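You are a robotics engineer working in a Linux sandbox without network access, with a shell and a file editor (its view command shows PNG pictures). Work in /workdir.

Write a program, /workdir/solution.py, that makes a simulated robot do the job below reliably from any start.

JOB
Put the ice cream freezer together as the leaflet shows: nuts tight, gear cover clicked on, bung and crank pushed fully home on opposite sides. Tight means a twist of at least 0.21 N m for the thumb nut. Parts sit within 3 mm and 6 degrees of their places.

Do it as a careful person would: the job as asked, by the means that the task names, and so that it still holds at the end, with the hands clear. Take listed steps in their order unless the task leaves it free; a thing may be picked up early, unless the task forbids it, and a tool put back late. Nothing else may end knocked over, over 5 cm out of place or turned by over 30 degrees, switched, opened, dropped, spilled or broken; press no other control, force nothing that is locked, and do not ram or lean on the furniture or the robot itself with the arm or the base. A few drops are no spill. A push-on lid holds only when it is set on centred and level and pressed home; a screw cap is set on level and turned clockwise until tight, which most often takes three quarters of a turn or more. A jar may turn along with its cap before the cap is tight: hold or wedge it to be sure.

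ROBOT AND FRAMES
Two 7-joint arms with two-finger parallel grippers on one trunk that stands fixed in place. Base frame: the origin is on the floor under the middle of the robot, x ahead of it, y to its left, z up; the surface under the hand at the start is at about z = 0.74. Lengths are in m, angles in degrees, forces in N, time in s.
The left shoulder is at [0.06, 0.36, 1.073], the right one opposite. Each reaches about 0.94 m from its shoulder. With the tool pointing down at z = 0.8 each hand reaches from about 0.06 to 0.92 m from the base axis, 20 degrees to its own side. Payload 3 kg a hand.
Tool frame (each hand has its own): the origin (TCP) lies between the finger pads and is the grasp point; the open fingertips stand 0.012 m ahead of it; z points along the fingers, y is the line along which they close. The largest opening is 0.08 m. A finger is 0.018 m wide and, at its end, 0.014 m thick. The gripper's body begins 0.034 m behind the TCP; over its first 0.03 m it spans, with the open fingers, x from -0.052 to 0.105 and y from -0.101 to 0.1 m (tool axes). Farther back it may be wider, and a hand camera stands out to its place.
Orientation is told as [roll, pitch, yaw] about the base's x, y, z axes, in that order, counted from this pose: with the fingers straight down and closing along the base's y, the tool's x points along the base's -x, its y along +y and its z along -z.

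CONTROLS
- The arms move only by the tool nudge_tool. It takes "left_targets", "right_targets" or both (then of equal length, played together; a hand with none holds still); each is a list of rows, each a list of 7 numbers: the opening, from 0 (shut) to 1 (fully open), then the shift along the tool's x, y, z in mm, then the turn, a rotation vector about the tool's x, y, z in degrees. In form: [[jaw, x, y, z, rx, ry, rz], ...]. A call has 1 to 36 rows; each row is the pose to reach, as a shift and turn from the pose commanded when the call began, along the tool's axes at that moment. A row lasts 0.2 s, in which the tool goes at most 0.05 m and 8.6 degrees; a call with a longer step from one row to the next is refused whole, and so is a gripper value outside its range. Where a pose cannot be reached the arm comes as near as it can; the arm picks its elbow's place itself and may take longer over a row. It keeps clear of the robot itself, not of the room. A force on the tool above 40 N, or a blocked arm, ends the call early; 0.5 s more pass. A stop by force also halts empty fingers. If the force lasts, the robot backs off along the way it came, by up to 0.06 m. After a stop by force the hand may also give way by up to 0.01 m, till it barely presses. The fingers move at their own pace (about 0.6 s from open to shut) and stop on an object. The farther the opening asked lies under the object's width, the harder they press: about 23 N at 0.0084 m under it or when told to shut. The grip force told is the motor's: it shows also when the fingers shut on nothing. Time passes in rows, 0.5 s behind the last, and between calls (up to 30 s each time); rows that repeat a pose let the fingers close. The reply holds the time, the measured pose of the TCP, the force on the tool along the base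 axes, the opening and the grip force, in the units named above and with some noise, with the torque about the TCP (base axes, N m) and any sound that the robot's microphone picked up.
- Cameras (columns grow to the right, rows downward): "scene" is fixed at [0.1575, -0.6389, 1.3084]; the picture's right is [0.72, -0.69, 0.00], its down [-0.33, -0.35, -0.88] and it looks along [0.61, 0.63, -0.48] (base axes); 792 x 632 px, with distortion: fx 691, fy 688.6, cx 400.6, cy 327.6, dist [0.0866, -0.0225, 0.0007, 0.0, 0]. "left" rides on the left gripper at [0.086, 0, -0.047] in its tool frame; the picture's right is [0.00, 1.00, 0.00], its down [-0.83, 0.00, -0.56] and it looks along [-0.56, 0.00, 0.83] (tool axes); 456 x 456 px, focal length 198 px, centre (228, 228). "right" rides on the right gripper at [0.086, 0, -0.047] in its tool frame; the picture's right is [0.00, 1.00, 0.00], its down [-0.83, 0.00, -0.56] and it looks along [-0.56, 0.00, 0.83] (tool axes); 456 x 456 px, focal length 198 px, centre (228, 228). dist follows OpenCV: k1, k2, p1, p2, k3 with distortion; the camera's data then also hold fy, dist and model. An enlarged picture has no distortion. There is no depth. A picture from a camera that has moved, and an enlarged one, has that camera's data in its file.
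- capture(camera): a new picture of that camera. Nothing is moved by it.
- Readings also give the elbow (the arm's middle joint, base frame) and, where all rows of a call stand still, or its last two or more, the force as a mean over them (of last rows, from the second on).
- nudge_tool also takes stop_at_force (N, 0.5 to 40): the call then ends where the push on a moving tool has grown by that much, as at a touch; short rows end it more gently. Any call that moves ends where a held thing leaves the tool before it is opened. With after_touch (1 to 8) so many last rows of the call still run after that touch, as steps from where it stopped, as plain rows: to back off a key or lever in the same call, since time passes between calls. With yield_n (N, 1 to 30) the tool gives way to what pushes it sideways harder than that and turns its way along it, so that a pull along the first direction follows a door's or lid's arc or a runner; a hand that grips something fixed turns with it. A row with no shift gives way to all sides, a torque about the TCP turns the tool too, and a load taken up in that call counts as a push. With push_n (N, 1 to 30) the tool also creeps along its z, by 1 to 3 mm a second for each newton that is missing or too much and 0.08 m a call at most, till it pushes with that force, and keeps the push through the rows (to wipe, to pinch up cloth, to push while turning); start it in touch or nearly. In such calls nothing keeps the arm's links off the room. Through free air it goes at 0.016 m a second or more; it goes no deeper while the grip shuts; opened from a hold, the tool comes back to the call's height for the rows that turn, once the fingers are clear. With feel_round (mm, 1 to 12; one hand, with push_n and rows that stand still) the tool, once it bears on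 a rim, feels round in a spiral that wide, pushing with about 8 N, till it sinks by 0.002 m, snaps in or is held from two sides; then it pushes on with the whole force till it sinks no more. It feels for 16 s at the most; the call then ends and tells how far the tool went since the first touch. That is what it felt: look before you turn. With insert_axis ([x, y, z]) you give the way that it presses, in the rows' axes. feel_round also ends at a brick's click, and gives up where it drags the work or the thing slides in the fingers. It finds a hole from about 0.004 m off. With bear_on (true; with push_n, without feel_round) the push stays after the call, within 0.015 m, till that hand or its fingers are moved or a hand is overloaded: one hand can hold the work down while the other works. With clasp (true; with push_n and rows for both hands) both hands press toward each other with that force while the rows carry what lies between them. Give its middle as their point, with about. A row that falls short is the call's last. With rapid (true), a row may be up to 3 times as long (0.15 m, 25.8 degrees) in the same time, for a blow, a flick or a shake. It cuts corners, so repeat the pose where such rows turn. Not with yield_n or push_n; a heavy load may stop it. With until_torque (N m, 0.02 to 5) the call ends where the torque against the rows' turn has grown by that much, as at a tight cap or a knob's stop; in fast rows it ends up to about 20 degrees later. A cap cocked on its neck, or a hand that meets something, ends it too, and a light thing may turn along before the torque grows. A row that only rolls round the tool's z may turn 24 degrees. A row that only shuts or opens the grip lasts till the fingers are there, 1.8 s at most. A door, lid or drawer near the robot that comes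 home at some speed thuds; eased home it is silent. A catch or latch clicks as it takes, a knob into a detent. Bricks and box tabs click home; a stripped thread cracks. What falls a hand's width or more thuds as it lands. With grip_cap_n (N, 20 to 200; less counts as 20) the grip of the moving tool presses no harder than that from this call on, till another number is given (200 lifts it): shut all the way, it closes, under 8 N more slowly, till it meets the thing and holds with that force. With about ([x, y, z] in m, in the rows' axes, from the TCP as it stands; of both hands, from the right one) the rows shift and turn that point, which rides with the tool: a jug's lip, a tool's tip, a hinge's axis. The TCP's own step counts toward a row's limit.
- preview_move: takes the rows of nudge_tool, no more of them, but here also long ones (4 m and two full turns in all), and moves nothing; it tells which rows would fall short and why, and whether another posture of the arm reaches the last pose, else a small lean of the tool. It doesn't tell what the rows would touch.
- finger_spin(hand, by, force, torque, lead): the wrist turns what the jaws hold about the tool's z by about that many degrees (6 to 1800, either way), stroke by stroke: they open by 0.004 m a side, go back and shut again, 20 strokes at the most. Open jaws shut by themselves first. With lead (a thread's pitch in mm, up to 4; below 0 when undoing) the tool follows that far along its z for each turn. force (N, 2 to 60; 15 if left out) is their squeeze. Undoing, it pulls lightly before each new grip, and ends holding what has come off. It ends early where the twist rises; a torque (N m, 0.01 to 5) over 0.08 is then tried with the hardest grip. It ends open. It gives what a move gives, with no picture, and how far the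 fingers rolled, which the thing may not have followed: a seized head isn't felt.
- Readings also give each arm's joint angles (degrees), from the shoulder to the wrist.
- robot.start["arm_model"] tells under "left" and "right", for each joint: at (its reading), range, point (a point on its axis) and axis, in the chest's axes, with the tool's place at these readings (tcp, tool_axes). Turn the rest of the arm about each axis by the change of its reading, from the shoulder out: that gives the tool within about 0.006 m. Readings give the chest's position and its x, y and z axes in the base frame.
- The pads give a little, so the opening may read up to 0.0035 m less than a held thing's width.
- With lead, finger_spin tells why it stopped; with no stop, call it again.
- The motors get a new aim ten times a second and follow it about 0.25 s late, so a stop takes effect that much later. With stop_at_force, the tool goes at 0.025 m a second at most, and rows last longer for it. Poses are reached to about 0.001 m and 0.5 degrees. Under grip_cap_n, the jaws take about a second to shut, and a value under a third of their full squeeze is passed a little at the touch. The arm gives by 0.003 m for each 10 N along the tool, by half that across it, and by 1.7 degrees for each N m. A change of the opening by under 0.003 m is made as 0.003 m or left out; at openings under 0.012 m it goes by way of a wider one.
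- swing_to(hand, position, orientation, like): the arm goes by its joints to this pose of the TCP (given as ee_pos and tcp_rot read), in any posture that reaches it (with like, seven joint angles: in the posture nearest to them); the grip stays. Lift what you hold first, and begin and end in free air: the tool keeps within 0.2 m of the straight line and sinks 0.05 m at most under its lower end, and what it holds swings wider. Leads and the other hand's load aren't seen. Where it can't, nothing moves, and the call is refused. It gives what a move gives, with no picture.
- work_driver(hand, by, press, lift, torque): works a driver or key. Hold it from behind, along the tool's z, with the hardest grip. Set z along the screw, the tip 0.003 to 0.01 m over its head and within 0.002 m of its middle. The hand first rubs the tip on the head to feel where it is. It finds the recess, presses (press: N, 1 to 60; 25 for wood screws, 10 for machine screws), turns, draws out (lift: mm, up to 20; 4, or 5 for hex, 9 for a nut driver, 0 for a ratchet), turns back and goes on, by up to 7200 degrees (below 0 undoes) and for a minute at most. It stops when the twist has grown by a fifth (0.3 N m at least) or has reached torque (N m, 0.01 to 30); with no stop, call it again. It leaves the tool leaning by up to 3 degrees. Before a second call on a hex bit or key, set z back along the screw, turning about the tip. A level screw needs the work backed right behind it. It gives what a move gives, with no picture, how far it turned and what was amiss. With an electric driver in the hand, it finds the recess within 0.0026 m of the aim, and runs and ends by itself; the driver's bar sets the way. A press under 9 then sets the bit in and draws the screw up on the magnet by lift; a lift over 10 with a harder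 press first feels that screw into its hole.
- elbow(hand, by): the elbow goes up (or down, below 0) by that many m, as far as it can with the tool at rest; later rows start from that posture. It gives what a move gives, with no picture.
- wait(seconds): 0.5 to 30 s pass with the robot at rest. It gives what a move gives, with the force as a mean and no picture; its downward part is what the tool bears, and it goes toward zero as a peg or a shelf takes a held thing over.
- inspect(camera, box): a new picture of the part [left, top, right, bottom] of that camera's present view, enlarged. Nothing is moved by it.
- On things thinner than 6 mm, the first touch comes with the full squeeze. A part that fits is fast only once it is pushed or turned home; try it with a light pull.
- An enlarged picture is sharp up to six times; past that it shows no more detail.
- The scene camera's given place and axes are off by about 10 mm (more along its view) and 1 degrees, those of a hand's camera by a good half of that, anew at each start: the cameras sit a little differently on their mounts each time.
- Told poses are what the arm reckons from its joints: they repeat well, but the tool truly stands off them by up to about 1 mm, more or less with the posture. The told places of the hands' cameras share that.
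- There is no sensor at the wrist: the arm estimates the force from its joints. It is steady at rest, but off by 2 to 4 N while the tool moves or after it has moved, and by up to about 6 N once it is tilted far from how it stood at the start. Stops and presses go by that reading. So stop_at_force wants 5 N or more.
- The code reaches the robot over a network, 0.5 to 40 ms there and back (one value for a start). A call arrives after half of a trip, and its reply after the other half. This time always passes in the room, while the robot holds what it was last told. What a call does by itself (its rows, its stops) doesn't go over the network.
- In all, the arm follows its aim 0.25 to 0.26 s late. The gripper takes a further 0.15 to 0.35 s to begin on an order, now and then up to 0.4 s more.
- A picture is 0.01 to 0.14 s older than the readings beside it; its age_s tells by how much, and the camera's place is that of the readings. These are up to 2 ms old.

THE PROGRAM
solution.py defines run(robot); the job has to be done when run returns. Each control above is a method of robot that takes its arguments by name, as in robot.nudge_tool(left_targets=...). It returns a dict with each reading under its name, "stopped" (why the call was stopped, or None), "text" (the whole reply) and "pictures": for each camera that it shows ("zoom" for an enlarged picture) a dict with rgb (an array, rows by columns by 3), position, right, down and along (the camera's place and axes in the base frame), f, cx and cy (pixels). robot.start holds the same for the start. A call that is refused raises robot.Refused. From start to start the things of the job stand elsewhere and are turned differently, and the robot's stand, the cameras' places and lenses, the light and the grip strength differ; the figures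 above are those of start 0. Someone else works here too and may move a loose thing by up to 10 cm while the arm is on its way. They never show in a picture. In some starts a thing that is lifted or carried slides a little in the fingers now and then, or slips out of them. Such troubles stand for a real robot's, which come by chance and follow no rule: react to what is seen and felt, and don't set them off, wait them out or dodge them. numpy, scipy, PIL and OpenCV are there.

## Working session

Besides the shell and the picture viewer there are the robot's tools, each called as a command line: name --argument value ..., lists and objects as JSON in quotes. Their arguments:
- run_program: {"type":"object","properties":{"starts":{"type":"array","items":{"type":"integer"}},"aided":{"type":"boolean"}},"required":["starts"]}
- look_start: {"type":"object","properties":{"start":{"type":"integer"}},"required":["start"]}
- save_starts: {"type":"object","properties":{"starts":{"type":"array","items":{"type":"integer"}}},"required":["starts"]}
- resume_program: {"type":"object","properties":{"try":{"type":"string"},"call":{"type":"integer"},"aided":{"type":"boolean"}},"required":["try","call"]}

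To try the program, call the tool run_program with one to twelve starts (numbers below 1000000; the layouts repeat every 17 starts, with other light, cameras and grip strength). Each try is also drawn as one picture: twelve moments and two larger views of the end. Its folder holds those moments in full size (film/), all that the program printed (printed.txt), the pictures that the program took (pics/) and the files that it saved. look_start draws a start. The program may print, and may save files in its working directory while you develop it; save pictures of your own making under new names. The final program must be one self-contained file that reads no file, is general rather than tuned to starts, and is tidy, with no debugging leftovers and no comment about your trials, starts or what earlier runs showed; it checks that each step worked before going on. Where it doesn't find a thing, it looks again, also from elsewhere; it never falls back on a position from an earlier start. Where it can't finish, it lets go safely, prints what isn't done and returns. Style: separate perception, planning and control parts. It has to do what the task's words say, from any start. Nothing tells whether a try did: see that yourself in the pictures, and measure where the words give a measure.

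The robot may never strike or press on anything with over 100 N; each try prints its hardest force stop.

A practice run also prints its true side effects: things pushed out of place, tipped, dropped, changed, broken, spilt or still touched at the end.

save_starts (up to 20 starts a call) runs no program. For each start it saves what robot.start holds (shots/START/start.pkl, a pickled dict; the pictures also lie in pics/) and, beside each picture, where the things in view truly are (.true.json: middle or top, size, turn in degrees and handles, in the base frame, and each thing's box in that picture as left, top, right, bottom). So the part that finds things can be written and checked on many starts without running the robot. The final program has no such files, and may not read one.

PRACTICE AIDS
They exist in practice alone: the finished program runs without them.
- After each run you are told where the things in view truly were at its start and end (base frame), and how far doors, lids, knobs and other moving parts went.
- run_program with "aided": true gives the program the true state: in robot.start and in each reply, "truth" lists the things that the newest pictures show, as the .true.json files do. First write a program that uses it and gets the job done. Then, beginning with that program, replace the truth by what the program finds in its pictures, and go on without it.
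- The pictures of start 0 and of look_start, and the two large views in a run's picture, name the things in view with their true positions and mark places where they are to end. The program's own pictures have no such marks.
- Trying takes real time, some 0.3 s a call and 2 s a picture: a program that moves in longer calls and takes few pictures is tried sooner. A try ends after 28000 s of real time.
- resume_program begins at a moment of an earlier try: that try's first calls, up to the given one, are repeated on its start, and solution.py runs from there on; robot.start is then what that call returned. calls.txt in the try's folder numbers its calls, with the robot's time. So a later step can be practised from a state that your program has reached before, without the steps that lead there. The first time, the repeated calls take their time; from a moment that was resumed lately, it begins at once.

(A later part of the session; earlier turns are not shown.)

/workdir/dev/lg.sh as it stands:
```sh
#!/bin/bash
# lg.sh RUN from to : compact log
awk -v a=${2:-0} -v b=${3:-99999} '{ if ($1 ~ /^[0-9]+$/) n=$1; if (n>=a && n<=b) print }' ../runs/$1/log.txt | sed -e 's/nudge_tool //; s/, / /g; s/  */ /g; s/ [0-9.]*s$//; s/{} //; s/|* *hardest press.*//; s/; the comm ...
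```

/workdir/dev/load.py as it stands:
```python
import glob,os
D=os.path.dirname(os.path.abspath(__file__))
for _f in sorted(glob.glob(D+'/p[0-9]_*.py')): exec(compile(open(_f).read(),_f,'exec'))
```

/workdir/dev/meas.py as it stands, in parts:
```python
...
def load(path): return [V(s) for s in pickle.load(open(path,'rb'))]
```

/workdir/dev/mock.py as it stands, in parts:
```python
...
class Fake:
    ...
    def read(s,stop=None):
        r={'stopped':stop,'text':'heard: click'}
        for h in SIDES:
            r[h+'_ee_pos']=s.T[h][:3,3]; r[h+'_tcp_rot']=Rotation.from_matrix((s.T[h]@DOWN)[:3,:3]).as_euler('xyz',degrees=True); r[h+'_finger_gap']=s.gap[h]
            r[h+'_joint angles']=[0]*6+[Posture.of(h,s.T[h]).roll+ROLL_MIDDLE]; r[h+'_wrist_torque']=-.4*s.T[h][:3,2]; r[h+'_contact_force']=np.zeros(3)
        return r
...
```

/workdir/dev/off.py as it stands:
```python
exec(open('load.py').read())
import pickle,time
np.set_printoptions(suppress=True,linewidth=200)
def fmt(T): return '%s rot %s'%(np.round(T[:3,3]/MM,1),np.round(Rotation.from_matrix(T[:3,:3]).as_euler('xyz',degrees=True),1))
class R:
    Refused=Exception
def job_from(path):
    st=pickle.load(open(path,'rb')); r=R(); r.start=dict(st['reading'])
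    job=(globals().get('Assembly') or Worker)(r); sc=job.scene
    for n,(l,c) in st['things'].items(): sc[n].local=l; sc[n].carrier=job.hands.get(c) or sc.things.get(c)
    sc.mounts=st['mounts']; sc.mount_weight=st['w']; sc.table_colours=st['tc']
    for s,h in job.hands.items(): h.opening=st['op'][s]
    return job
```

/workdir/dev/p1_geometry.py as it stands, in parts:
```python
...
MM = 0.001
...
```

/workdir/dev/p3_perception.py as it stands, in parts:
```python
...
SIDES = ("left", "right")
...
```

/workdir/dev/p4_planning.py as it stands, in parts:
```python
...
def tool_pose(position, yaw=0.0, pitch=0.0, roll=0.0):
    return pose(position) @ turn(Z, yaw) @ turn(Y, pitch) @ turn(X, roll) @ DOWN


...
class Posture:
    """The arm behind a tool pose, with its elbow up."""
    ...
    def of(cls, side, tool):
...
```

```bash
cd /workdir/dev; export OMP_NUM_THREADS=1; grep -h 'feel_round' ../runs/031_start*/log.txt | sed -e "s/'insert_axis.*\]}//; s/| hardest.*//; s/stops so far.*//" | cut -c1-420; cat > t8.py <<'E'
exec(open('off.py').read())
import glob
for f in sorted(glob.glob('../runs/031_start42/ck_*.pkl')+glob.glob('../runs/031_start38/ck_recover*.pkl'))[::2]:
    r=pickle.load(open(f,'rb'))['reading']
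    for h in SIDES:
        T=tool_pose(r[h+'_ee_pos'],*r[h+'_tcp_rot'][::-1]); p=Posture.of(h,T)
        if abs(T[1,3])<.45: print(f[-22:],h,fmt(T),'elbow',np.round(np.array(r[h+'_elbow'])/MM),'err',np.round((p.elbow-r[h+'_elbow'])/MM),r[h+'_joint angles'],'%.0f %.0f'%(p.swivel,p.bend))
s=pickle.load(open('../shots/0/start.pkl','rb')); print(s['arm_model'])
E
python3 t8.py; for s in 37 38 39 42; do ./lg.sh 031_start$s | grep -B9 twists | grep -oE 'gap [0-9.]+|twists.*' | sed 's/gap 0.0//' | tr '\n' ' ' | sed 's/\(True\|False\) /\1\n/g'; done
```

```text
382 nudge_tool left 2 [0.0, 0.0, 0.0, 0.0, 0.0, 0.0, 0.0] {'push_n': 9, 'feel_round': 3,  -> [0.6727, 0.0538, 0.9511] [-0.1, -0.4, -44.1] F [0.2, 1.7, -0.5] gap 0.0186 27 t 617.0 stopped in row 2 (left hand): it sank and bears again, or is held from two sides the left tool went since the first touch: [0.0003, 0.0001, -0.0208]  6.8s
232 nudge_tool right 2 [0.0, 0.0, 0.0, 0.0, 0.0, 0.0, 0.0] {'push_n': 9, 'feel_round': 3,  -> [0.7459, -0.0275, 0.9469] [0.1, 0.8, 133.7] F [10.3, 2.3, 4.3] gap 0.0254 32 t 363.1  the right tool went since the first touch: [0.0014, -0.0091, -0.0042]  37.4s
102 nudge_tool left 2 [0.0, 0.0, 0.0, 0.0, 0.0, 0.0, 0.0] {'push_n': 9, 'feel_round': 3,  -> [0.6607, 0.2044, 0.8499] [1.3, 38.9, 115.6] F [0.8, 0.4, 0.4] gap 0.0192 32 t 155.3 stopped in row 2 (left hand): it sank and bears again, or is held from two sides the left tool went since the first touch: [0.0045, -0.0119, -0.0039]  12.6s
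250 nudge_tool right 2 [0.0, 0.0, 0.0, 0.0, 0.0, 0.0, 0.0] {'push_n': 9, 'feel_round': 3,  -> [0.7471, -0.0277, 0.945] [0.5, 0.7, 131.4] F [1.8, -6.3, 9.1] gap 0.0264 30 t 394.0  the right tool went since the first touch: [0.0002, -0.0082, -0.002]  30.9s
422 nudge_tool left 2 [0.0, 0.0, 0.0, 0.0, 0.0, 0.0, 0.0] {'push_n': 9, 'feel_round': 3,  -> [0.6736, 0.0474, 0.9721] [0.8, -0.6, -80.1] F [2.5, -1.3, 0.3] gap 0.0185 32 t 695.8 stopped in row 2 (left hand): it sank and bears again, or is held from two sides the left tool went since the first touch: [0.0023, 0.0059, -0.0024] | 
430 nudge_tool left 2 [0.0, 0.0, 0.0, 0.0, 0.0, 0.0, 0.0] {'push_n': 9, 'feel_round': 3,  -> [0.6684, 0.0406, 0.9744] [0.5, -1.9, -81.2] F [3.0, -0.2, 9.4] gap 0.0185 31 t 720.7  the left tool went since the first touch: [-0.0029, 0.0002, 0.0] | 
438 nudge_tool left 2 [0.0, 0.0, 0.0, 0.0, 0.0, 0.0, 0.0] {'push_n': 9, 'feel_round': 3,  -> [0.6724, 0.0476, 0.9725] [1.3, -1.8, -79.9] F [3.5, 1.2, 2.5] gap 0.0185 33 t 740.1 stopped in row 2 (left hand): it sank and bears again, or is held from two sides the left tool went since the first touch: [0.0012, 0.0068, -0.0018] | 
256 nudge_tool right 2 [0.0, 0.0, 0.0, 0.0, 0.0, 0.0, 0.0] {'push_n': 9, 'feel_round': 3,  -> [0.7448, -0.0225, 0.9477] [0.1, 0.1, 131.3] F [2.4, 4.3, -1.4] gap 0.0254 45 t 421.2 stopped in row 2 (right hand): it sank and bears again, or is held from two sides the right tool went since the first touch: [0.0008, -0.0001, -0.0044]  20.5s
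t38/ck_recover_281.pkl right [ 743.3  -36.7 1036.7] rot [ 180.    -0.1 -119.8] elbow [ 296. -212. 1243.] err [ 13. -30.   5.] [38.6, 44.8, -22.6, 59.5, 16.0, 78.5, -41.4] 0 77
t38/ck_recover_333.pkl left [692.8 239.2 825.4] rot [179.7   0.4 134.7] elbow [ 303.  292. 1281.] err [ 4. 21.  0.] [18.3, 36.0, -7.9, 105.8, 7.5, 38.2, -39.2] -0 38
t38/ck_recover_526.pkl right [ 594.4  -27.2 1046.2] rot [ 179.9   -0.4 -134.9] elbow [ 182. -246. 1354.] err [ 17. -27.   2.] [55.4, 17.0, -26.1, 101.6, 8.2, 63.6, -18.5] -0 63
t38/ck_recover_565.pkl left [ 599.4  419.6 1120. ] rot [-180.     0.3 -179.7] elbow [ 127.  360. 1393.] err [-1.  7. -0.] [-34.4, -3.2, 27.5, 114.7, 1.7, 67.9, -7.2] 0 68
t38/ck_recover_604.pkl left [ 598.3  420.1 1120.6] rot [ 179.9   -0.3 -179.5] elbow [ 132.  329. 1390.] err [-5. 39.  3.] [-78.0, -8.1, 68.8, 114.2, 7.9, 69.1, -11.8] -0 69
t38/ck_recover_642.pkl left [ 599.   420.  1120.2] rot [-179.9    0.2 -179.9] elbow [ 123.  402. 1391.] err [  3. -35.   2.] [-118.2, 7.4, 114.4, 114.6, -7.2, 68.4, -0.9] 0 68
start42/ck_bung_20.pkl right [ 621.2  -20.3 1119.6] rot [-179.8  -10.1  134.6] elbow [ 225. -276. 1342.] err [-2.  4. -0.] [25.3, 20.0, 3.8, 84.1, 8.5, 79.0, 72.5] -10 79
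rt42/ck_dasher_160.pkl left [660.   49.9 987.6] rot [179.8   0.1 179.9] elbow [ 214.  184. 1301.] err [37. 77. 18.] [63.0, 34.1, -43.7, 93.1, 25.6, 63.2, 12.4] -0 59
art42/ck_frame_210.pkl left [ 667.8   57.2 1007.5] rot [179.9  -0.1 105.1] elbow [ 228.  218. 1314.] err [22. 47.  7.] [50.7, 29.0, -29.3, 91.5, 15.2, 63.5, -57.3] -0 62
t42/ck_recover_101.pkl left [665.  184.8 948.3] rot [ 179.8    0.3 -119.9] elbow [ 229.  245. 1328.] err [17. 61.  8.] [47.3, 25.7, -34.1, 107.3, 17.5, 52.4, 65.1] -0 51
t42/ck_recover_326.pkl left [674.  258.  831.9] rot [179.7   0.6 135.2] elbow [ 279.  244. 1285.] err [15. 77. 12.] [37.1, 36.2, -28.7, 110.5, 26.8, 39.2, -52.7] 0 36
t42/ck_recover_354.pkl left [673.9 258.6 824.9] rot [179.8   0.7 135. ] elbow [ 286.  261. 1287.] err [11. 60.  7.] [30.8, 35.2, -22.0, 110.8, 21.2, 37.2, -49.5] 0 35
t42/ck_recover_386.pkl left [673.7 258.2 826. ] rot [179.6   0.6 134.9] elbow [ 285.  258. 1286.] err [11. 63.  9.] [32.1, 35.4, -23.3, 110.7, 22.2, 37.4, -50.2] 0 35
t42/ck_recover_477.pkl left [ 598.7  125.1 1019.2] rot [179.9  -0.3 134.7] elbow [ 168.  269. 1368.] err [16. 37.  2.] [62.5, 12.7, -41.0, 113.7, 9.6, 57.3, -28.4] -0 57
2/ck_secondnut_316.pkl left [675.  259.3 999.2] rot [179.3   0.9 135.5] elbow [ 217.  274. 1346.] err [ 8. 59.  7.] [45.8, 20.7, -39.9, 107.7, 15.9, 55.9, -45.5] -0 54
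2/ck_secondnut_343.pkl left [ 672.9  257.1 1000.9] rot [179.9   0.4 135.1] elbow [ 219.  287. 1349.] err [ 6. 45.  4.] [39.4, 19.0, -32.7, 107.5, 12.4, 56.6, -43.5] 0 56
2/ck_secondnut_373.pkl left [ 674.4  258.9 1000.2] rot [179.8   0.7 135.1] elbow [ 220.  293. 1350.] err [ 6. 40.  3.] [36.4, 18.6, -29.5, 107.5, 11.2, 56.0, -42.9] 0 55
2/ck_secondnut_405.pkl left [ 673.   259.5 1000.7] rot [179.5   0.6 135.1] elbow [ 218.  290. 1350.] err [ 6. 43.  4.] [38.6, 18.6, -31.8, 108.0, 11.6, 55.8, -43.2] -0 55
{'left': {'at': [4.16, -14.9, 5.14, 133.73, 1.49, 61.11, 8.38], 'range': [[-164.0, 164.0], [-99.0, 99.0], [-164.0, 164.0], [6.0, 174.0], [-164.0, 164.0], [-33.0, 179.0], [-209.0, 119.0]], 'point': [[0.06, 0.36, 0.0], [0.06, 0.36, 0.0], [-0.021, 0.3659, 0.3054], [0.0576, 0.3528, 0.3265], [0.4293, 0.2957, 0.2132], [0.4293, 0.2957, 0.2132], [0.5164, 0.2829, 0.1063]], 'axis': [[0.0, 0.0, -1.0], [0.0725, 0.9974, 0.0], [0.2565, -0.0187, -0.9664], [0.1585, 0.9871, 0.023], [-0.8662, 0.1279, 0.483], [0.1461, 0.9893, 0.0002], [-0.0002, -0.0002, 1.0]], 'slides': [False, False, False, False, False, False, False], 'tcp': [0.5164, 0.2829, 0.0063], 'tool_axes': [[-1.0, 0.0005, -0.0002], [0.0005, 1.0, 0.0002], [0.0002, 0.0002, -1.0]]}, 'right': {'at': [11.32, 11.69, 4.63, 93.36, -1.04, 74.9, 16.23], 'range': [[-164.0, 164.0], [-99.0, 99.0], [-164.0, 164.0], [6.0, 174.0], [-164.0, 164.0], [-33.0, 179.0], [-209.0, 119.0]], 'point': [[0.06, -0.36, 0.0], [0.06, -0.36, 0.0], [0.1228, -0.3474, 0.3094], [0.2004, -0.3251, 0.2928], [0.5777, -0.2176, 0.273], [0.5777, -0.2176, 0.273], [0.6624, -0.1933, 0.1662]], 'axis': [[0.0, 0.0, 1.0], [-0.1962, 0.9806, 0.0], [0.1987, 0.0397, 0.9793], [-0.2731, 0.9618, 0.0164], [0.928, 0.2679, -0.2589], [-0.2777, 0.9607, -0.0012], [0.0019, -0.0007, -1.0]], 'slides':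 [False, False, False, False, False, False, False], 'tcp': [0.6626, -0.1933, 0.0662], 'tool_axes': [[-1.0, 0.0018, -0.0019], [0.0018, 1.0, -0.0007], [0.0019, -0.0007, -1.0]]}}
256 256 258 26 269 274 274 27 262 twists [0.61 0.27 0.39 0.5 0.37 0.34 0.19 0.01 0.02] True
256 262 27 274 274 269 26 258 267 twists [-0.06 0.49 0.42 0.39 0.23 0.04 0.12 0.55 0.34] True
254 258 267 274 274 27 262 256 262 twists [ 0.43 0.58 0.52 0.34 0.29 -0. -0.09 0.24 0.53] True
27 274 274 267 258 259 267 274 274 twists [ 0.37 0.28 0.27 0.11 -0.11 0.54 0.37 0.35 0.18] True
272 272 272 272 272 272 272 272 272 twists [-0.05 0.03 0.11 -0.05 0. -0.06 0.06 0.05 0.08] False
254 254 254 256 266 272 274 272 266 twists [ 0.17 0.24 0.44 0.39 0.4 0.28 0.2 0.07 -0.07] True
269 254 254 254 254 254 254 254 254 twists [0.17 0.09 0.15 0.15 0.12 0.06 0.16 0.12 0.13] False
257 259 269 274 274 269 262 257 264 twists [ 0.01 0.45 0.4 0.27 0.38 0.12 -0.09 0.5 0.58] True
269 274 274 269 262 257 257 262 269 twists [0.31 0.27 0.21 0.05 0.02 0.46 0.42 0.52 0.47] True
254 254 254 254 254 254 254 254 254 twists [0.18 0.3 0.3 0.25 0.19 0.13 0.19 0.12 0.11] True
254 254 254 254 254 257 264 27 273 twists [0.04 0.21 0.25 0.57 0.64 0.46 0.43 0.42 0.06] True
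```

```bash
cd /workdir/dev; ls -la; wc -l p*.py; cat p1_*.py p2_*.py
```

```text
total 276
drwxr-xr-x 3 agent agent  4096 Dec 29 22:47 .
drwxr-xr-x 7 agent agent  4096 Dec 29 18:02 ..
-rw-r--r-- 1 agent agent   309 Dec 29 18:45 M0.pkl
-rw-r--r-- 1 agent agent  2200 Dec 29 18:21 base0.py
-rw-r--r-- 1 agent agent   607 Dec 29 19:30 build.py
-rw-r--r-- 1 agent agent  1714 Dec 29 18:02 e1.py
-rw-r--r-- 1 agent agent  1778 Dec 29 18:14 e2.py
-rw-r--r-- 1 agent agent  1426 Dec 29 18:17 e3.py
-rw-r--r-- 1 agent agent  1029 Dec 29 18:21 e4.py
-rw-r--r-- 1 agent agent  7183 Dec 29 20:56 harness.py
-rwxr-xr-x 1 agent agent   356 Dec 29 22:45 lg.sh
-rw-r--r-- 1 agent agent   148 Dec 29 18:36 load.py
-rw-r--r-- 1 agent agent  4601 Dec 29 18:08 m1.pkl
-rw-r--r-- 1 agent agent  1307 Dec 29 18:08 m1.py
-rw-r--r-- 1 agent agent  1276 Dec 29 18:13 m2.py
-rw-r--r-- 1 agent agent  1081 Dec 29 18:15 m3.py
-rw-r--r-- 1 agent agent  1168 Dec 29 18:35 m4.py
-rw-r--r-- 1 agent agent   531 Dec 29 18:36 m5.py
-rw-r--r-- 1 agent agent  2263 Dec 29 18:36 m6.py
-rw-r--r-- 1 agent agent  1269 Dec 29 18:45 m7.py
-rw-r--r-- 1 agent agent   521 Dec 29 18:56 m8.py
-rw-r--r-- 1 agent agent  5581 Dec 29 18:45 meas.py
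-rw-r--r-- 1 agent agent  5468 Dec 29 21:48 mock.py
-rw-r--r-- 1 agent agent   965 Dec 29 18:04 mont.py
-rw-r--r-- 1 agent agent   668 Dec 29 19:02 off.py
drwxr-xr-x 2 agent agent  4096 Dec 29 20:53 old
-rw-r--r-- 1 agent agent  9697 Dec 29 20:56 p1_geometry.py
-rw-r--r-- 1 agent agent  7990 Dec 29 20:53 p2_parts.py
-rw-r--r-- 1 agent agent 30458 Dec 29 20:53 p3_perception.py
-rw-r--r-- 1 agent agent 12992 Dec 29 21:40 p4_planning.py
-rw-r--r-- 1 agent agent  5426 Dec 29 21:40 p5_control.py
-rw-r--r-- 1 agent agent 11143 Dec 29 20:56 p6_job.py
-rw-r--r-- 1 agent agent 17628 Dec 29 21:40 p7_assembly.py
-rw-r--r-- 1 agent agent  7415 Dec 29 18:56 shapes_par.py
-rw-r--r-- 1 agent agent  1749 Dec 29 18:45 t1.py
-rw-r--r-- 1 agent agent  1156 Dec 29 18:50 t2.py
-rw-r--r-- 1 agent agent   519 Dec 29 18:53 t3.py
-rw-r--r-- 1 agent agent   340 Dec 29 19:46 t4.py
-rw-r--r-- 1 agent agent  2042 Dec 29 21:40 t5.py
-rw-r--r-- 1 agent agent   269 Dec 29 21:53 t6.py
-rw-r--r-- 1 agent agent  1148 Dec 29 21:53 t7.py
-rw-r--r-- 1 agent agent   558 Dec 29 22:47 t8.py
-rw-r--r-- 1 agent agent   489 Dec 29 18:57 vm.py
-rw-r--r-- 1 agent agent    33 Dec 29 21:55 x.py
  240 p1_geometry.py
  221 p2_parts.py
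  615 p3_perception.py
  280 p4_planning.py
  127 p5_control.py
  242 p6_job.py
  393 p7_assembly.py
 2118 total
import contextlib
import functools
import itertools
from dataclasses import dataclass, field, replace

import cv2
import numpy as np
from scipy.spatial import cKDTree
from scipy.spatial.transform import Rotation

# ----------------------------------------------------------------------------
# Geometry: poses are 4 x 4 matrices, lengths are in m, angles in degrees
# ----------------------------------------------------------------------------

MM = 0.001
X, Y, Z = np.eye(3)


def unit(v):
    v = np.asarray(v, float)
    return v / (np.linalg.norm(v, axis=-1, keepdims=True) + 1e-12)


def pose(position=(0, 0, 0), axes=None):
    T = np.eye(4)
    T[:3, 3] = position
    if axes is not None:
        T[:3, :3] = axes
    return T


def shift(x=0.0, y=0.0, z=0.0):
    return pose((x, y, z))


def turn(axis, degrees):
    return pose(axes=Rotation.from_rotvec(np.asarray(axis, float) * degrees, degrees=True).as_matrix())


def twist(v):
    """Pose made of a shift and a rotation vector (radians)."""
    return pose(v[:3], Rotation.from_rotvec(v[3:]).as_matrix())


def inverse(T):
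    return pose(-T[:3, :3].T @ T[:3, 3], T[:3, :3].T)


def apply(T, points):
    return np.asarray(points, float) @ T[:3, :3].T + T[:3, 3]


def moved(T, offset):
    """The pose shifted along the base axes."""
    return pose(offset) @ T


def rotation_of(T):
    return Rotation.from_matrix(T[:3, :3]).as_rotvec(degrees=True)


def heading(T):
    return float(np.degrees(np.arctan2(T[1, 0], T[0, 0])))


def lean(T):
    return float(np.degrees(np.arccos(np.clip(T[2, 2], -1, 1))))


def wrap(degrees, period=360.0):
    return (degrees + period / 2) % period - period / 2


def apart(A, B):
    """Distance and angle between two poses."""
    D = inverse(A) @ B
    return float(np.linalg.norm(D[:3, 3])), float(np.linalg.norm(rotation_of(D)))


def between(A, B, share):
    D = inverse(A) @ B
    return A @ twist(share * np.r_[D[:3, 3], np.radians(rotation_of(D))])


def flat(x, y, z, yaw=0.0):
    return shift(x, y, z) @ turn(Z, yaw)


ALONG_X = turn(Y, 90)


class Shape:
    """A part as solids (boxes and bodies of revolution) and as the edges that show in pictures.

    All measures given to it are in mm.
    """

    def __init__(self):
        self.boxes, self.lathes = [], []
        self.points, self.tangents, self.outlines = [], [], []

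    def box(self, low, high, colour, frame=None):
        frame = np.eye(4) if frame is None else frame
        self.boxes.append((frame, np.array(low) * MM, np.array(high) * MM, colour))

    def lathe(self, profile, colour, frame=None):
        """The profile lists (radius, height) and runs out along the bottom, up, and back in."""
        frame = np.eye(4) if frame is None else frame
        self.lathes.append((frame, np.array(profile, float) * MM, colour))

    def _edge(self, points, tangents, frame):
        frame = np.eye(4) if frame is None else frame
        self.points.append(apply(frame, points * MM))
        self.tangents.append(tangents @ frame[:3, :3].T)

    def ring(self, radius, height, count, frame=None):
        a = (np.arange(count) + 0.5) * 2 * np.pi / count
        c, s = np.cos(a), np.sin(a)
        self._edge(np.c_[radius * c, radius * s, np.full(count, height)], np.c_[-s, c, 0 * a], frame)

    def line(self, a, b, count, frame=None):
        a, b = np.array(a, float), np.array(b, float)
        share = (np.arange(count)[:, None] + 1.0) / (count + 1.0)
        self._edge(a + share * (b - a), np.tile(unit(b - a), (count, 1)), frame)

    def loop(self, corners, count, frame=None):
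        for a, b in zip(corners, list(corners[1:]) + [corners[0]]):
            self.line(a, b, count, frame)

    def outline(self, low, high, count, frame=None):
        """The two contour lines of a cone between two (radius, height) pairs."""
        frame = np.eye(4) if frame is None else frame
        self.outlines.append((frame, np.array(low) * MM, np.array(high) * MM, count))

    def edges(self, eye):
        """Points and tangents of all edges as seen from the eye (in the part's frame)."""
        points, tangents = list(self.points), list(self.tangents)
        for frame, (r0, z0), (r1, z1), count in self.outlines:
            e = apply(inverse(frame), eye)
            radius_at_eye = r0 + (r1 - r0) * (e[2] - z0) / (z1 - z0)
            if abs(radius_at_eye) >= np.hypot(e[0], e[1]):
                continue
            half = np.arccos(radius_at_eye / np.hypot(e[0], e[1]))
            share = (np.arange(count)[:, None] + 1.0) / (count + 1.0)
            for a in np.arctan2(e[1], e[0]) + np.array([half, -half]):
                ends = apply(frame, [[r * np.cos(a), r * np.sin(a), z] for r, z in ((r0, z0), (r1, z1))])
                points.append(ends[0] + share * (ends[1] - ends[0]))
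                tangents.append(np.tile(unit(ends[1] - ends[0]), (count, 1)))
        return np.vstack(points), np.vstack(tangents)

    def hides(self, points, eye, slack=1.5 * MM):
        """Which of the points this shape hides from the eye."""
        hidden = np.zeros(len(points), bool)
        length = np.linalg.norm(eye - points, axis=1)
        centre, radius = self.ball()
        if np.linalg.norm(np.cross(centre - points, unit(eye - points)), axis=1).min() > radius:
            return hidden
        for frame, low, high, _ in self.boxes:
            back = inverse(frame)
            o = apply(back, points)
            d = unit(apply(back, eye) - o) + 1e-9
            t0, t1 = (low + 0.2 * MM - o) / d, (high - 0.2 * MM - o) / d
            enter, leave = np.minimum(t0, t1).max(1), np.maximum(t0, t1).min(1)
            hidden |= (enter < leave) & (leave > slack) & (enter < length)
        for frame, profile, _ in self.lathes:
            back = inverse(frame)
            o = apply(back, points)
            d = unit(apply(back, eye) - o) + 1e-9
            for (r0, z0), (r1, z1) in zip(profile[:-1], profile[1:]):
                if abs(z1 - z0) < 1e-6:
                    t = (z0 - o[:, 2]) / d[:, 2]
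                    r = np.hypot(o[:, 0] + t * d[:, 0], o[:, 1] + t * d[:, 1])
                    hidden |= (t > slack) & (t < length) & (r > min(r0, r1)) & (r < max(r0, r1))
                    continue
                slope = (r1 - r0) / (z1 - z0)
                r = r0 + slope * (o[:, 2] - z0)
                a = d[:, 0] ** 2 + d[:, 1] ** 2 - (slope * d[:, 2]) ** 2 + 1e-12
                b = o[:, 0] * d[:, 0] + o[:, 1] * d[:, 1] - r * slope * d[:, 2]
                root = b * b - a * (o[:, 0] ** 2 + o[:, 1] ** 2 - r * r)
                for sign in (-1, 1):
                    t = (-b + sign * np.sqrt(np.maximum(root, 0))) / a
                    z = o[:, 2] + t * d[:, 2]
                    hidden |= (root > 1e-7) & (t > slack) & (t < length) & (z > min(z0, z1)) & (z < max(z0, z1))
        return hidden

    @functools.cache
    def hulls(self):
        """For each solid, points that span it."""
        found = [apply(frame, list(itertools.product(*zip(low, high)))) for frame, low, high, _ in self.boxes]
        for frame, profile, _ in self.lathes:
            found.append(apply(frame, [(r * np.cos(a), r * np.sin(a), z)
                                       for r, z in profile for a in np.arange(16) * np.pi / 8]))
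        return found

    @functools.cache
    def ball(self):
        """Middle and radius of a ball round the shape."""
        points = np.vstack(self.hulls())
        centre = (points.min(0) + points.max(0)) / 2
        return centre, float(np.linalg.norm(points - centre, axis=1).max())

    @functools.cache
    def skin(self, spacing=4 * MM):
        """Points on the surface, with their normals and colours."""
        points, normals, colours = [], [], []

        def add(frame, p, n, colour):
            points.append(apply(frame, p))
            normals.append(np.broadcast_to(n, p.shape) @ frame[:3, :3].T)
            colours.extend([colour] * len(p))

        def ticks(a, b):
            count = max(1, int(np.ceil(abs(b - a) / spacing)))
            return a + (b - a) * (np.arange(count) + 0.5) / count

        for frame, low, high, colour in self.boxes:
            for k, (side, sign) in itertools.product(range(3), ((low, -1), (high, 1))):
                axes = [[side[k]] if i == k else ticks(low[i], high[i]) for i in range(3)]
                add(frame, np.array(list(itertools.product(*axes))), sign * np.eye(3)[k], colour)
        for frame, profile, colour in self.lathes:
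            for a, b in zip(profile[:-1], profile[1:]):
                along, length = unit(b - a), np.linalg.norm(b - a)
                for r, z in a + ticks(0, length)[:, None] * along:
                    w = ticks(0, 2 * np.pi * max(r, 3 * MM)) / max(r, 3 * MM)
                    c, s = np.cos(w), np.sin(w)
                    add(frame, np.c_[r * c, r * s, 0 * w + z], np.c_[along[1] * c, along[1] * s, 0 * w - along[0]], colour)
        return np.vstack(points), np.vstack(normals), np.array(colours)

    def distance(self, points):
        """Distance from the points to the shape's boxes and solid cylinders; 0 inside them."""
        best = np.full(len(points), np.inf)
        for frame, low, high, _ in self.boxes:
            p = apply(inverse(frame), points)
            best = np.minimum(best, np.linalg.norm(np.maximum(np.maximum(low - p, p - high), 0), axis=1))
        for frame, profile, _ in self.lathes:
            p = apply(inverse(frame), points)
            out = np.maximum(np.hypot(p[:, 0], p[:, 1]) - profile[:, 0].max(), 0)
            up = np.maximum(np.maximum(profile[:, 1].min() - p[:, 2], p[:, 2] - profile[:, 1].max()), 0)
            best = np.minimum(best, np.hypot(out, up))
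        return best


# ----------------------------------------------------------------------------
# The parts, each in its own frame: z up from its foot, x toward the crank side
# ----------------------------------------------------------------------------

STUD_SPAN, STUD_TOP, LUG_TOP, RIM_TOP = 104.0, 199.0, 177.0, 165.0
SPOUT_END, SPOUT_HEIGHT = 110.0, 105.0
SOCKET_END, SOCKET_HEIGHT, FRAME_PLATE = 106.0, 21.0, 10.0


def square(half, z):
    return [(half, half, z), (-half, half, z), (-half, -half, z), (half, -half, z)]


def tub_shape():
    s = Shape()
    s.lathe([(0, 0), (79, 0), (90.5, RIM_TOP), (79.5, RIM_TOP), (68, 14), (0, 14)], "wood")
    corners = np.radians(11.25 + 22.5 * np.arange(16))
    for radius, z, count in ((91.8, RIM_TOP - 0.2, 4), (79.9, RIM_TOP - 0.2, 4), (81.3, 0, 2)):
        s.loop([(radius * np.cos(a), radius * np.sin(a), z) for a in corners], count)
    for angle in (90, -90, 0):
        lug = turn(Z, angle)
        s.box((84, -14, RIM_TOP), (116, 14, LUG_TOP), "green", lug)
        s.box((88, -10, 130), (99, 10, RIM_TOP), "green", lug)
        s.loop([(84.2, -13.7, 176.8), (115.8, -13.7, 176.8), (115.8, 13.7, 176.8), (84.2, 13.7, 176.8)], 5, lug)
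    spout = shift(z=SPOUT_HEIGHT * MM) @ turn(Y, -90)
    s.lathe([(10.9, 85), (10.9, SPOUT_END), (6, SPOUT_END), (6, 85)], "brass", spout)
    s.outline((10.9, 90), (10.9, SPOUT_END), 8, spout)
    s.ring(10.9, SPOUT_END, 24, spout)
    s.ring(7.7, SPOUT_END, 16, spout)
    s.lathe([(58, 14), (58, 32), (55, 32), (47, 14)], "mirror")
    s.ring(58.3, 32, 24)
    s.ring(54.9, 32, 24)
    return s


@functools.cache
def lugs_shape():
    """The lugs on the tub's rim."""
    s = Shape()
    for angle in (90, -90, 0):
        s.box((84, -14, 130), (116, 14, LUG_TOP), "green", turn(Z, angle))
    return s


def stud_shape():
    s = Shape()
    s.lathe([(3, LUG_TOP), (3, STUD_TOP - 1), (2.2, STUD_TOP), (0, STUD_TOP)], "mirror")
    s.outline((2.9, LUG_TOP + 1), (2.9, STUD_TOP - 1), 20)
    s.ring(2.2, STUD_TOP, 16)
    return s


def bung_shape():
    s = Shape()
    peg = shift(z=10 * MM) @ ALONG_X
    s.box((-18, -10, 0), (0, 10, 20), "wood")
    s.lathe([(6, 0), (6, 16), (4.3, 18.8), (0, 18.8)], "wood", peg)
    s.outline((6, 0), (6, 16), 8, peg)
    s.ring(4.3, 18.8, 14, peg)
    for j in (9.4, -9.4):
        for k in (9.4, -9.4):
            s.line((-18, j, 10 + k), (0, j, 10 + k), 5)
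        for x in (-17.6, -0.6):
            s.line((x, j, 0), (x, j, 20), 5)
            s.line((x, -10, 10 + j), (x, 10, 10 + j), 5)
    return s


def can_shape():
    s = Shape()
    s.lathe([(0, 0), (46, 0), (46, 140), (44.4, 140)], "mirror")
    s.lathe([(44.4, 140), (44.4, 3), (0, 3)], "dark")
    s.ring(44.4, 140, 64)
    s.ring(46, 140, 32)
    s.outline((46, 5), (46, 140), 12)
    return s


def dasher_shape():
    s = Shape()
    s.lathe([(0, 0), (4.5, 0), (4.5, 170), (0, 170)], "mirror")
    s.box((-3.45, -3.45, 170), (3.45, 3.45, 194), "mirror")
    s.outline((4.5, 115), (4.5, 170), 12)
    for a, b in zip(square(3.45, 170), square(3.45, 192)):
        s.line(a, b, 6)
    s.loop(square(3.45, 192), 3)
    s.loop(square(1.5, 194), 2)
    for angle in (0, 90, 180, 270):
        wing, wooden = turn(Z, angle), angle % 180 == 90
        half = 2.5 if wooden else 1.6
        s.box((33, -half, 22), (40.5, half, 111), "wood" if wooden else "mirror", wing)
        for z in (22, 63, 104):
            s.box((4, -1.6, z), (33, 1.6, z + 7), "mirror", wing)
        for j in (1, -1):
            s.line((6, j * 1.6, 111), (33, j * 1.6, 111), 6, wing)
            s.line((40.5, j * half, 24), (40.5, j * half, 111), 10, wing)
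    return s


def block_shape():
    s = Shape()
    s.box((-45, -45, 0), (45, 45, 21), "wood")
    s.loop(square(45, 21), 14)
    s.loop(square(45, 0), 8)
    return s


def lid_shape():
    s = Shape()
    s.lathe([(5.3, 0), (51.5, 0), (51.5, 10), (49.2, 12), (15, 12), (15, 28), (5.3, 28), (5.3, 0)], "steel")
    s.ring(49.2, 12, 56)
    s.ring(15, 28, 24)
    s.ring(15, 12, 24)
    s.ring(5.3, 28, 24)
    s.outline((15, 12), (15, 28), 4)
    return s


def frame_shape():
    s = Shape()
    plate, end, top = FRAME_PLATE, SOCKET_END, 30
    s.lathe([(5.6, 0), (37, 0), (37, 21.2), (32.9, 21.2), (32.9, plate), (5.6, plate), (5.6, 0)], "green")
    for radius, z, count in ((37, 21.2, 40), (32.9, 21.2, 40), (32.9, plate, 30), (5.6, plate, 20), (37, 0, 30)):
        s.ring(radius, z, count)
    for k in (1, -1):
        s.box((-14, min(k * 35, k * 118), 0), (14, max(k * 35, k * 118), plate), "green")
        for z in (0, plate):
            s.line((-14, k * 118, z), (14, k * 118, z), 6)
            for j in (14, -14):
                s.line((j, k * 38, z), (j, k * 118, z), 12)
        s.ring(3.6, plate, 14, shift(y=k * STUD_SPAN * MM))
        s.line((40.4, k * 9, top), (end, k * 9, top), 12)
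        s.line((38, k * 11, 0), (end, k * 11, 0), 12)
        s.line((end, k * 9, plate), (end, k * 9, top), 5)
    s.loop([(end, j, SOCKET_HEIGHT + k) for j, k, _ in square(6, 0)], 4)
    s.box((36, -11, 0), (end, 11, top - 2), "green")
    s.box((40.4, -9, 12), (end, 9, top), "green")
    for x in (40.4, end):
        s.line((x, -9, top), (x, 9, top), 6)
    return s


def nut_shape():
    s = Shape()
    s.lathe([(3.2, 0), (9, 0), (9, 4), (13.7, 4), (13.7, 14), (13, 15), (3.2, 15), (3.2, 0)], "brass")
    s.ring(13.1, 15, 32)
    s.ring(3.2, 15, 24)
    return s


def gear_shape():
    s = Shape()
    s.lathe([(0, 0), (28.5, 0), (28.5, 2), (19.2, 6.6), (0, 6.6)], "brass")
    s.box((-9.6, -9.6, 6), (9.6, 9.6, 22), "brass")
    s.loop(square(9.6, 22), 7)
    s.loop(square(3.85, 22), 6)
    s.ring(19.2, 6.6, 24)
    s.ring(28, 1.5, 24)
    for a, b in zip(square(9.6, 8), square(9.6, 22)):
        s.line(a, b, 4)
    return s


def cover_shape():
    s = Shape()
    dome = [(37.3, 4.2), (36.2, 12.8), (30.1, 20.3), (11.8, 28.5), (11.8, 40)]
    s.lathe([(0, 0), (32, 0), (32, 4.2), *dome, (10.3, 41.5), (0, 41.5)], "green")
    for low, high in zip(dome, dome[1:]):
        s.outline(low, high, 4)
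    s.ring(*dome[0], 40)
    s.ring(*dome[1], 16)
    s.ring(*dome[2], 24)
    s.ring(11, 41, 24)
    return s


def crank_shape():
    """The shank points along -x from the hub's face and the arm hangs along -z."""
    s = Shape()
    s.box((-38, -4, -4), (0, 4, 4), "mirror")
    for j in (4, -4):
        s.line((-38, j, -4), (-38, j, 4), 3)
        s.line((-38, -4, j), (-38, 4, j), 3)
        for k in (4, -4):
            s.line((-38, j, k), (0, j, k), 8)
    s.lathe([(0, 0), (12, 0), (12, 26), (0, 26)], "green", ALONG_X)
    s.outline((12, 1), (12, 25), 6, ALONG_X)
    s.ring(11.5, 0, 20, ALONG_X)
    s.ring(11.5, 25.6, 20, ALONG_X)
    s.box((19, -7, -80), (25, 7, -10), "green")
    for x, y in itertools.product((18.5, 25), (7, -7)):
        s.line((x, y, -14), (x, y, -60), 8)
    handle = shift(z=-72 * MM) @ ALONG_X
    profile = [(0, 25), (7, 25), (11.8, 33.5), (11.8, 86), (7, 95.5), (0, 95.5)]
    s.lathe(profile, "red", handle)
    for a, b, count in zip(profile[1:4], profile[2:5], (3, 12, 3)):
        s.outline(a, b, count, handle)
    s.ring(7, 95.5, 14, handle)
    return s


@functools.cache
def hand_shape(gap, whole=True):
    """A hand in its tool frame, with the fingers this far apart."""
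    s = Shape()
    half = gap / MM / 2
    for side in (turn(Z, 0), turn(Z, 180)):
        s.box((-9, half, -8), (9, half + 14, 12), "finger", side)
        s.box((-10, half + 4, -20), (10, half + 21, -8), "finger", side)
        s.box((-11, half + 4, -34), (11, half + 27, -20), "finger", side)
    s.box((-22, -103, -110), (22, 104, -34), "body")
    if whole:
        s.box((-32, -80, -108), (32, 80, -44), "body")
        s.box((-53, -25, -81), (-30, 25, -42), "body")
        s.box((72, -15, -83), (112, 15, -46), "body")
        s.box((25, -6, -98), (80, 6, -70), "body")
        s.box((-32, -95, -152), (32, 100, -108), "body")
        s.lathe([(0, -290), (47, -290), (47, -105), (0, -105)], "body")
    return s
```

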